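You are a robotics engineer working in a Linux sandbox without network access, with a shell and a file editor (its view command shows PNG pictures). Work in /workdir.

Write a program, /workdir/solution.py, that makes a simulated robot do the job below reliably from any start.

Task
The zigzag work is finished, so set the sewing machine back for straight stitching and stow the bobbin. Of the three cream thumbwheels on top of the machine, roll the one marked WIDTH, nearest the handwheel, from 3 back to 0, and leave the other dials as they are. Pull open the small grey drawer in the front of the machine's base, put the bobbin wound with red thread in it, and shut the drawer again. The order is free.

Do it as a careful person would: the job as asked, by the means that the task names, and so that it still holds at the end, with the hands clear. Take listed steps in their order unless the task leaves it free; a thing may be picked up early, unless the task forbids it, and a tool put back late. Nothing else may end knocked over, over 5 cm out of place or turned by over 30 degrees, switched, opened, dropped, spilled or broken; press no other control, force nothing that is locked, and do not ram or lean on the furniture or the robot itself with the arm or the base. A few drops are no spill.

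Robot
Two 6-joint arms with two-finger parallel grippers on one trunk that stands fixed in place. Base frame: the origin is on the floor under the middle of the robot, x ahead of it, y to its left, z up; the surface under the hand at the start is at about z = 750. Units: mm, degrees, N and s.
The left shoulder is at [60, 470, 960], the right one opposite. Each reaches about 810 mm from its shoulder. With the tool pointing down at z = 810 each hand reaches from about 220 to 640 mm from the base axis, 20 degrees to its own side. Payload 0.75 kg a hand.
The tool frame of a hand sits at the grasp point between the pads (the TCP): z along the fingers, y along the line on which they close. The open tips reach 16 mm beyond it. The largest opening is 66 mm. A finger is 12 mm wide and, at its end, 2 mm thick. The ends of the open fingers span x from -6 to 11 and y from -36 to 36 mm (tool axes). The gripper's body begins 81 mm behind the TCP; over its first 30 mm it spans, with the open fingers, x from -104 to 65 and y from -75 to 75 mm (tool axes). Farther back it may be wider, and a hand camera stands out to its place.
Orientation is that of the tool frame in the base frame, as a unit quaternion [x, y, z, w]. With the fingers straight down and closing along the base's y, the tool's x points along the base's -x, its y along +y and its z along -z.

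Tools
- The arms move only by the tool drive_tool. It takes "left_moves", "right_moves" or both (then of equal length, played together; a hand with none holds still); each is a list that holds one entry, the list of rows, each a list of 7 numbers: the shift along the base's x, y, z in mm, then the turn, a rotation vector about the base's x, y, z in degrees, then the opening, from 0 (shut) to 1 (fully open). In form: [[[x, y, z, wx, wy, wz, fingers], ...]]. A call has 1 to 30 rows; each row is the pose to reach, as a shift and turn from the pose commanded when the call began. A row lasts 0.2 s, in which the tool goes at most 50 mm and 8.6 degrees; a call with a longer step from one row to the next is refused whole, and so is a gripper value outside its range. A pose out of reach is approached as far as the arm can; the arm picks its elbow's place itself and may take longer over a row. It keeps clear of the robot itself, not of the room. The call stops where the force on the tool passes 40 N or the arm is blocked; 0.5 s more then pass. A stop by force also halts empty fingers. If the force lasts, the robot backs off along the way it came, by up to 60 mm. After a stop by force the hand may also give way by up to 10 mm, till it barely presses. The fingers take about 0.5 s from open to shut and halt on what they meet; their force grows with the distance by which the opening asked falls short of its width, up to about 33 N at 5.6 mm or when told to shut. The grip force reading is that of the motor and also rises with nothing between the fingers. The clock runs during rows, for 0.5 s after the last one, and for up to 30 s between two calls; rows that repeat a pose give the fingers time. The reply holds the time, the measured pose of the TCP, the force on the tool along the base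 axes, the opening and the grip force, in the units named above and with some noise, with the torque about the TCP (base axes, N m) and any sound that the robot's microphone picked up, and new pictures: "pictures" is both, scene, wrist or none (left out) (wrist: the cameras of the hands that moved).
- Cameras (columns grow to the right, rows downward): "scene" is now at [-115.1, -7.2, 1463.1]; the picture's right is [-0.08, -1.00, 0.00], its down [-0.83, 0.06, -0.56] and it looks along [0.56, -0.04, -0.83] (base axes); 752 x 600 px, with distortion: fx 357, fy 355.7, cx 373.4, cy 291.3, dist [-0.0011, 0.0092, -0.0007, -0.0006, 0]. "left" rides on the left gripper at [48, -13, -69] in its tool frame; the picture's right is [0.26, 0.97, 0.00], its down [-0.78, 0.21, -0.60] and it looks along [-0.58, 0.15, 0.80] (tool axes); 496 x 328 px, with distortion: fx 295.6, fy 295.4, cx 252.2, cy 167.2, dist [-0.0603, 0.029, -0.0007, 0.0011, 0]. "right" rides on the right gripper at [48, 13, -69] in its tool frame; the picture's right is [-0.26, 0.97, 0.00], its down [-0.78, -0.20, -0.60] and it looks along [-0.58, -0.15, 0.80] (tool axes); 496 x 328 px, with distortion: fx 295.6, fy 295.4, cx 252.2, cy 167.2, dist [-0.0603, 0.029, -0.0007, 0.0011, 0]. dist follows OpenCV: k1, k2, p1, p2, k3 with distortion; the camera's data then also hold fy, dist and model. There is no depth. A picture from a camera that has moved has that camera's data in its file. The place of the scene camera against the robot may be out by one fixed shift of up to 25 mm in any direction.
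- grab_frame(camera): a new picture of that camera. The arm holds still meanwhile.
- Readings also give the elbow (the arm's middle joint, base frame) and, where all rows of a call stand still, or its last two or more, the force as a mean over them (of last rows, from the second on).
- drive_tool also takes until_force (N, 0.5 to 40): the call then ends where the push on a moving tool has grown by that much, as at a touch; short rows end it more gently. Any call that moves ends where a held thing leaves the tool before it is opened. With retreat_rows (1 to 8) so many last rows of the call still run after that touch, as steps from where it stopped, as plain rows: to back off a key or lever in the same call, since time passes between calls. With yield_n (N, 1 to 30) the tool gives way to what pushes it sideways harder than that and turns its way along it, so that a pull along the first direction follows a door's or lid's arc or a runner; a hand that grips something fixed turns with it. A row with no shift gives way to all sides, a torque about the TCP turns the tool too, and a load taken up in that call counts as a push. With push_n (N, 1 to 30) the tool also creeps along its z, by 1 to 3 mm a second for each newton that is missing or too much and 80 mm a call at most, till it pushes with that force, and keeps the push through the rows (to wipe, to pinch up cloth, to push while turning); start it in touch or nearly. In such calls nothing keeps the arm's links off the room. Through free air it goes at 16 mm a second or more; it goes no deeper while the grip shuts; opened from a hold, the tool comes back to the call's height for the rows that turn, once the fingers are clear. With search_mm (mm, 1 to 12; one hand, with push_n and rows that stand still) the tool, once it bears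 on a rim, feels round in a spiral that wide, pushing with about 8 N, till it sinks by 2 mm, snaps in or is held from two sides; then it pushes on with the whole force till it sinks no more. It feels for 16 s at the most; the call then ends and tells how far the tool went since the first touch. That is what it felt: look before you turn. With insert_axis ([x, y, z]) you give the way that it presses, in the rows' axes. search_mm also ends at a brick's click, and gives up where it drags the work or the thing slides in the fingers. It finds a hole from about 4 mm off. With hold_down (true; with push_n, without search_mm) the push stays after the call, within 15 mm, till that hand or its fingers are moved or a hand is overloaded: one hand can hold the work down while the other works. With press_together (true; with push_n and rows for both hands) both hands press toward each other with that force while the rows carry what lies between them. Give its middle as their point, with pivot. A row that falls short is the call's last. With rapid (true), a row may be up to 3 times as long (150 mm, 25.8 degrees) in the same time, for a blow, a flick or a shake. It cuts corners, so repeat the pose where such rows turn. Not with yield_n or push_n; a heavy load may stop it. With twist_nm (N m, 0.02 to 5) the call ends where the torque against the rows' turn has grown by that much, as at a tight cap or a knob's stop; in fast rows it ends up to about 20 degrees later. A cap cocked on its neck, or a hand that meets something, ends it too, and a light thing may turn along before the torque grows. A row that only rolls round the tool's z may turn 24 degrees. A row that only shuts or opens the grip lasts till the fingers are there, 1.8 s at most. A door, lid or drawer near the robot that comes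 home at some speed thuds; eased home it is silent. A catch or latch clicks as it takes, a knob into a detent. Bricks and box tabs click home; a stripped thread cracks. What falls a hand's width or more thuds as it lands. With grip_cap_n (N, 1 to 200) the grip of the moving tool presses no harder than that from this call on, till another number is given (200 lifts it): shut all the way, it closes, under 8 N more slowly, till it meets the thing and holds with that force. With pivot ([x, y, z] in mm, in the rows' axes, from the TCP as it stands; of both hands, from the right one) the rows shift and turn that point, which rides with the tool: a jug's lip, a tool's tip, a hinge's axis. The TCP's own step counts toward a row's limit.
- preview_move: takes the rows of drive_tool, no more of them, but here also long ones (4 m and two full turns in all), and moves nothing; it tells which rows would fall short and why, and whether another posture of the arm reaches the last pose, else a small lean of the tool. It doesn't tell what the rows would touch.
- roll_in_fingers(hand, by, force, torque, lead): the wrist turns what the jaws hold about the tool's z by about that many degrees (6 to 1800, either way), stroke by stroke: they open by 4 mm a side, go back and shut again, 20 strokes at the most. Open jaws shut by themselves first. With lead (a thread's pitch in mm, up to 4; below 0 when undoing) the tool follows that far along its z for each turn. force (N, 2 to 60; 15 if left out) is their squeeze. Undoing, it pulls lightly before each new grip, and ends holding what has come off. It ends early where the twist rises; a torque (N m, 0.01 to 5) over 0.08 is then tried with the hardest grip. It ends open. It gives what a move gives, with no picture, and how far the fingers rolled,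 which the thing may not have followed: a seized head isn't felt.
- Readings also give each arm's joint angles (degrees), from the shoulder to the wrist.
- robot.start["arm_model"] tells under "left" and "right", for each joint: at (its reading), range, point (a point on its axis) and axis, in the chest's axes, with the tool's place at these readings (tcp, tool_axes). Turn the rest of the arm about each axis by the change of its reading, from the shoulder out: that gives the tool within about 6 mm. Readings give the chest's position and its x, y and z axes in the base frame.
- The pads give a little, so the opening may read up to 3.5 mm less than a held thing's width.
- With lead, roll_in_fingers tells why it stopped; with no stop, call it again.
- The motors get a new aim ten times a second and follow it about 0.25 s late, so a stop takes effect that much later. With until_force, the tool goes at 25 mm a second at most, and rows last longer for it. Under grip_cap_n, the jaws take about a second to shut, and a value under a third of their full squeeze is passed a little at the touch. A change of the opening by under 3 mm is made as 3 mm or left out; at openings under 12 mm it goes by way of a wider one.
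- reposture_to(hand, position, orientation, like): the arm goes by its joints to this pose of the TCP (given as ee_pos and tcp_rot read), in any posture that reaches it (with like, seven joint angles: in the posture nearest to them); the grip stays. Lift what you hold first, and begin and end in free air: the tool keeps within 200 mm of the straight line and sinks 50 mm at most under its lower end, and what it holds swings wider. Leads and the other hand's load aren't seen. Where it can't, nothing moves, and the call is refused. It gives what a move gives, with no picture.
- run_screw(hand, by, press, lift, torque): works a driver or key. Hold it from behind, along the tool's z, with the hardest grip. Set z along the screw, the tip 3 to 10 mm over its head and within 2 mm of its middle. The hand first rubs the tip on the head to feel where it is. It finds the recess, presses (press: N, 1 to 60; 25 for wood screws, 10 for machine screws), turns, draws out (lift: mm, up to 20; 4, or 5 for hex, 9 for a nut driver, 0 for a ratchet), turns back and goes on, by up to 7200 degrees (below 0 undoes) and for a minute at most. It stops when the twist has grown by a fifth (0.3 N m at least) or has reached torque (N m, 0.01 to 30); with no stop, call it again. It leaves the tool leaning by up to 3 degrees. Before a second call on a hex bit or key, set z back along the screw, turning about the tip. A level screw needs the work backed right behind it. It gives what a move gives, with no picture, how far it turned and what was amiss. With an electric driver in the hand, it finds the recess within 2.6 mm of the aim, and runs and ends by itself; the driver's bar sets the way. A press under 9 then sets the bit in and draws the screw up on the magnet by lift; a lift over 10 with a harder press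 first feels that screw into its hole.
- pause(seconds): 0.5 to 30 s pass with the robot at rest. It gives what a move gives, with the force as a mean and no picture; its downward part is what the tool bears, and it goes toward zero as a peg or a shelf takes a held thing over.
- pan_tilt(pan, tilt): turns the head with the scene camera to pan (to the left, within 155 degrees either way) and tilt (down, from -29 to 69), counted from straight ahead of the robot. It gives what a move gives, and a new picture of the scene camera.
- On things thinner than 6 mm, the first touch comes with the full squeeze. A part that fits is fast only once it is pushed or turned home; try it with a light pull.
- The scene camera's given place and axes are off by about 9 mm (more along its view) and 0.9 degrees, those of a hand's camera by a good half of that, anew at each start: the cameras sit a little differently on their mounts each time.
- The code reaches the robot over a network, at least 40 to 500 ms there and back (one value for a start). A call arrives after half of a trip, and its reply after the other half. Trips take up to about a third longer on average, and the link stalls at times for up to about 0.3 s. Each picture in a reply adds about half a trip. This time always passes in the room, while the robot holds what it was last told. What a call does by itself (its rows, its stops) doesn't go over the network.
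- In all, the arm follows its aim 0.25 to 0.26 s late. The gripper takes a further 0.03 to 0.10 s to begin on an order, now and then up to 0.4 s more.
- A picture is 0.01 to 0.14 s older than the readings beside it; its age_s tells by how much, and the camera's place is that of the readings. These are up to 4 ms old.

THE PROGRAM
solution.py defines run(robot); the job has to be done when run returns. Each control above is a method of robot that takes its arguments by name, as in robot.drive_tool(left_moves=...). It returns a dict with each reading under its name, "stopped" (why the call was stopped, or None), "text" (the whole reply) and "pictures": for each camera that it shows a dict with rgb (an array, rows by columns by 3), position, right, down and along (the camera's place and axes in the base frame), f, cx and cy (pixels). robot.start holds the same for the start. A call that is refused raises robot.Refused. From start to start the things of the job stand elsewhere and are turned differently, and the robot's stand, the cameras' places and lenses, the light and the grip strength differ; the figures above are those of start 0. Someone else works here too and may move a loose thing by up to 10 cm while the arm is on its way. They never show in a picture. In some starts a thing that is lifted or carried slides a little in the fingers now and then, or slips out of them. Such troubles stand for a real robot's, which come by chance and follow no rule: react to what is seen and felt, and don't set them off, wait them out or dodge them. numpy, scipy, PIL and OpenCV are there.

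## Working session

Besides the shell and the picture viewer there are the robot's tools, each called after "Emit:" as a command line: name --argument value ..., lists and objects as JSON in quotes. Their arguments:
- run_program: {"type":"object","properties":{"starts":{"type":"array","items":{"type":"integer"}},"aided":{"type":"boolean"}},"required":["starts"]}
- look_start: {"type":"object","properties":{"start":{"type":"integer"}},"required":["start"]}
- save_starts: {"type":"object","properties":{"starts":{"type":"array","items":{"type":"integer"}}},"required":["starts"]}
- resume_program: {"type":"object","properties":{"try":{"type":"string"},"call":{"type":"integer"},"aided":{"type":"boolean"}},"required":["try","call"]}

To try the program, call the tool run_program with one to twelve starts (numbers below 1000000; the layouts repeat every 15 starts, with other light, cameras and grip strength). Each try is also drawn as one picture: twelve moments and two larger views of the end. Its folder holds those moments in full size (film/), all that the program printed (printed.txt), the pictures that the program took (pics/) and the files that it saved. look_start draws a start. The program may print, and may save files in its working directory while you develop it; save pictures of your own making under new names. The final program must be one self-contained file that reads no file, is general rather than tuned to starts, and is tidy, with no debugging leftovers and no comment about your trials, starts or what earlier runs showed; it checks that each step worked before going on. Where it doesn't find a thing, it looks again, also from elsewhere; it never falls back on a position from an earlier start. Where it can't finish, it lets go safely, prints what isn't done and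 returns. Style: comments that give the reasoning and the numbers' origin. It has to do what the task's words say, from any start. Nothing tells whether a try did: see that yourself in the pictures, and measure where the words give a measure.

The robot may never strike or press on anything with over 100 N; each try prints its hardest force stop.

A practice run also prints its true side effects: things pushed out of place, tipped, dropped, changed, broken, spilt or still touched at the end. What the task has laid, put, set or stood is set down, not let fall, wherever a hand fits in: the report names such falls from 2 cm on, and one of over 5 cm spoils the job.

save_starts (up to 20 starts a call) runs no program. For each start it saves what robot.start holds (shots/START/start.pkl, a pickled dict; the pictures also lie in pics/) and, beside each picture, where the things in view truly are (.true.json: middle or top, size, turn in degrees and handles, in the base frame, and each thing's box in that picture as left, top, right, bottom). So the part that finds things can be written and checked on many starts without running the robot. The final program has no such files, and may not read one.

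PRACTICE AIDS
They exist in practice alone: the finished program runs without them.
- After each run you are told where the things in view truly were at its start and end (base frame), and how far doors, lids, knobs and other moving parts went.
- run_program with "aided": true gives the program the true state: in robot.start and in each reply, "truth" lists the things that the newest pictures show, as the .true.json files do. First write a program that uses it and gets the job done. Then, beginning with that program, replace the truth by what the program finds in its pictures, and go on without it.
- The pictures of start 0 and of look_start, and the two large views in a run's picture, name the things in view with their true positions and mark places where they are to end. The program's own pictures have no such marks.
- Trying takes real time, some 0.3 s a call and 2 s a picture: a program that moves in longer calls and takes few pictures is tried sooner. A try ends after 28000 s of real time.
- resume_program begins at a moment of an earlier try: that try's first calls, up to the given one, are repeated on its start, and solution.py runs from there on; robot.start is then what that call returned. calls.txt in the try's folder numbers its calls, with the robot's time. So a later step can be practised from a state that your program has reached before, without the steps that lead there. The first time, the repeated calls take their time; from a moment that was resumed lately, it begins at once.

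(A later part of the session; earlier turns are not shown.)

View /workdir/v/a.png

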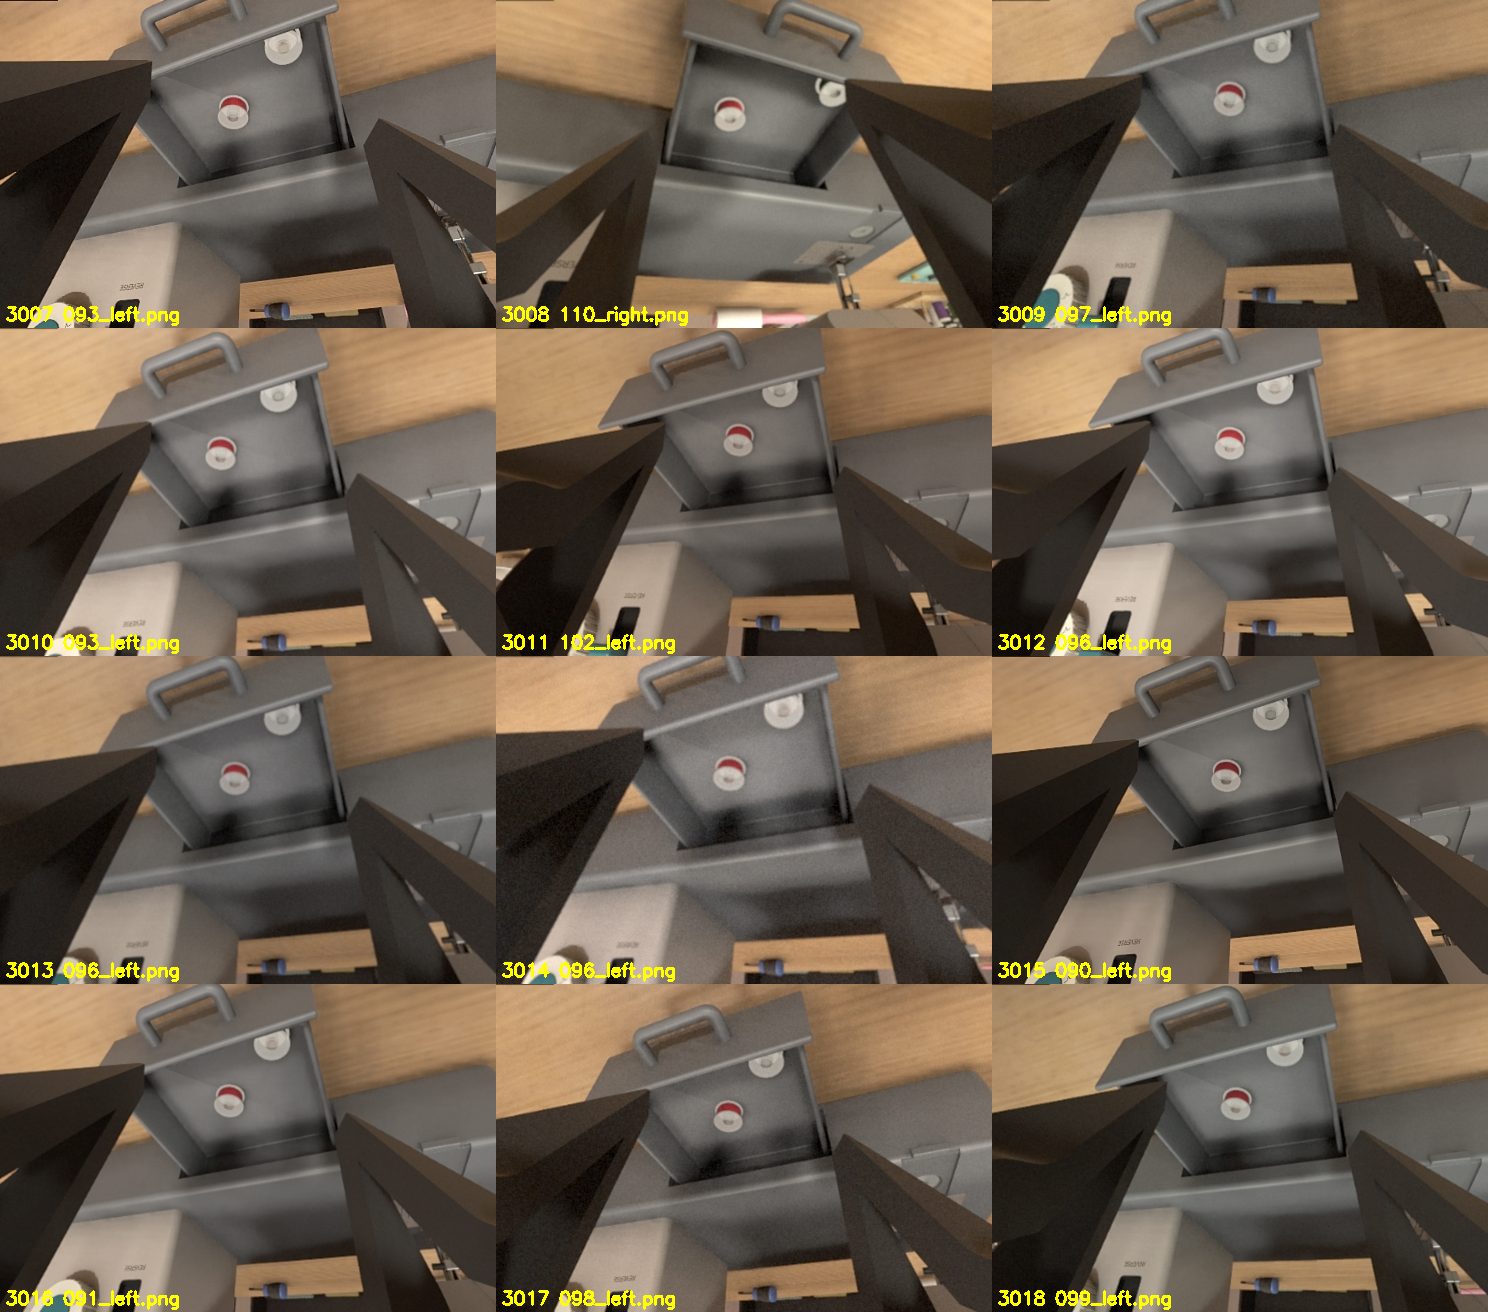

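View /workdir/runs/023_start3018/film.png

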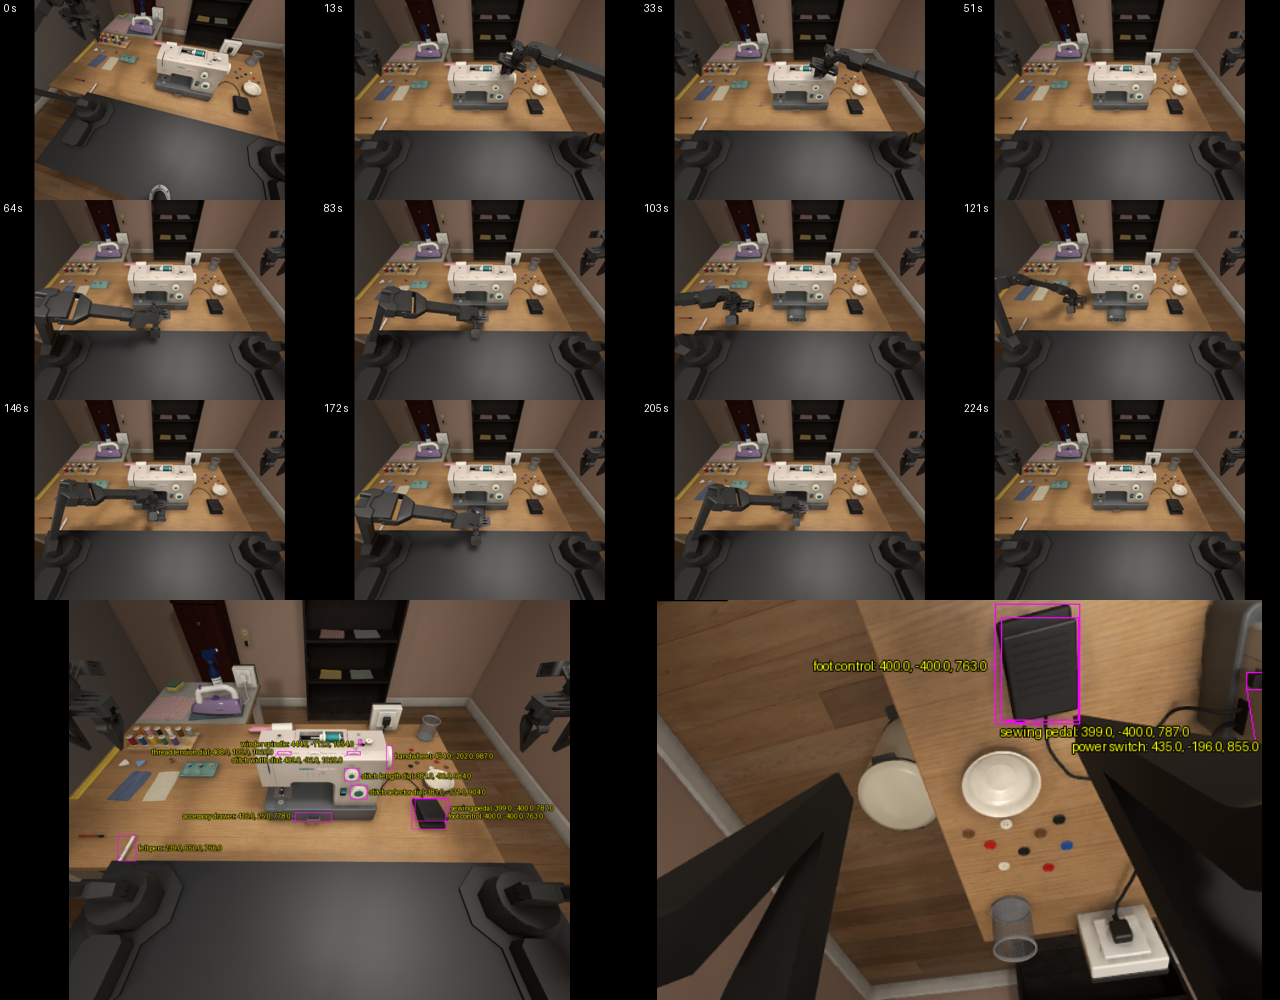

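```bash
cd /workdir && md5sum solution.py runs/023_start3018/solution.py && wc -l solution.py && tail -22 solution.py
```

```text
23b088e42e63b9684d1a8594aac168d8  solution.py
23b088e42e63b9684d1a8594aac168d8  runs/023_start3018/solution.py
961 solution.py
        """Try a step until it works, each time afresh from the hands' rest."""
        for _ in range(tries):
            try:
                step()
                return True
            except (Trouble, self.robot.Refused) as trouble:
                reason = trouble
                with contextlib.suppress(Trouble, self.robot.Refused):
                    self.let_go()
                    self.find_machine()
        print(f"Not done: {undone}: {reason}")
        return False


def run(robot):
    job = Job(robot)
    if job.attempt(job.find_machine, "nothing of the job"):
        job.attempt(job.zero_width, "WIDTH is not at 0")
        job.attempt(job.stow_bobbin, "the red bobbin is not in the drawer", 7)  # it may be moved or slip
        if job.shut:
            job.attempt(job.finish, "the drawer is not shut")
        job.attempt(job.clear_hands, "the hands are not back at rest")
```

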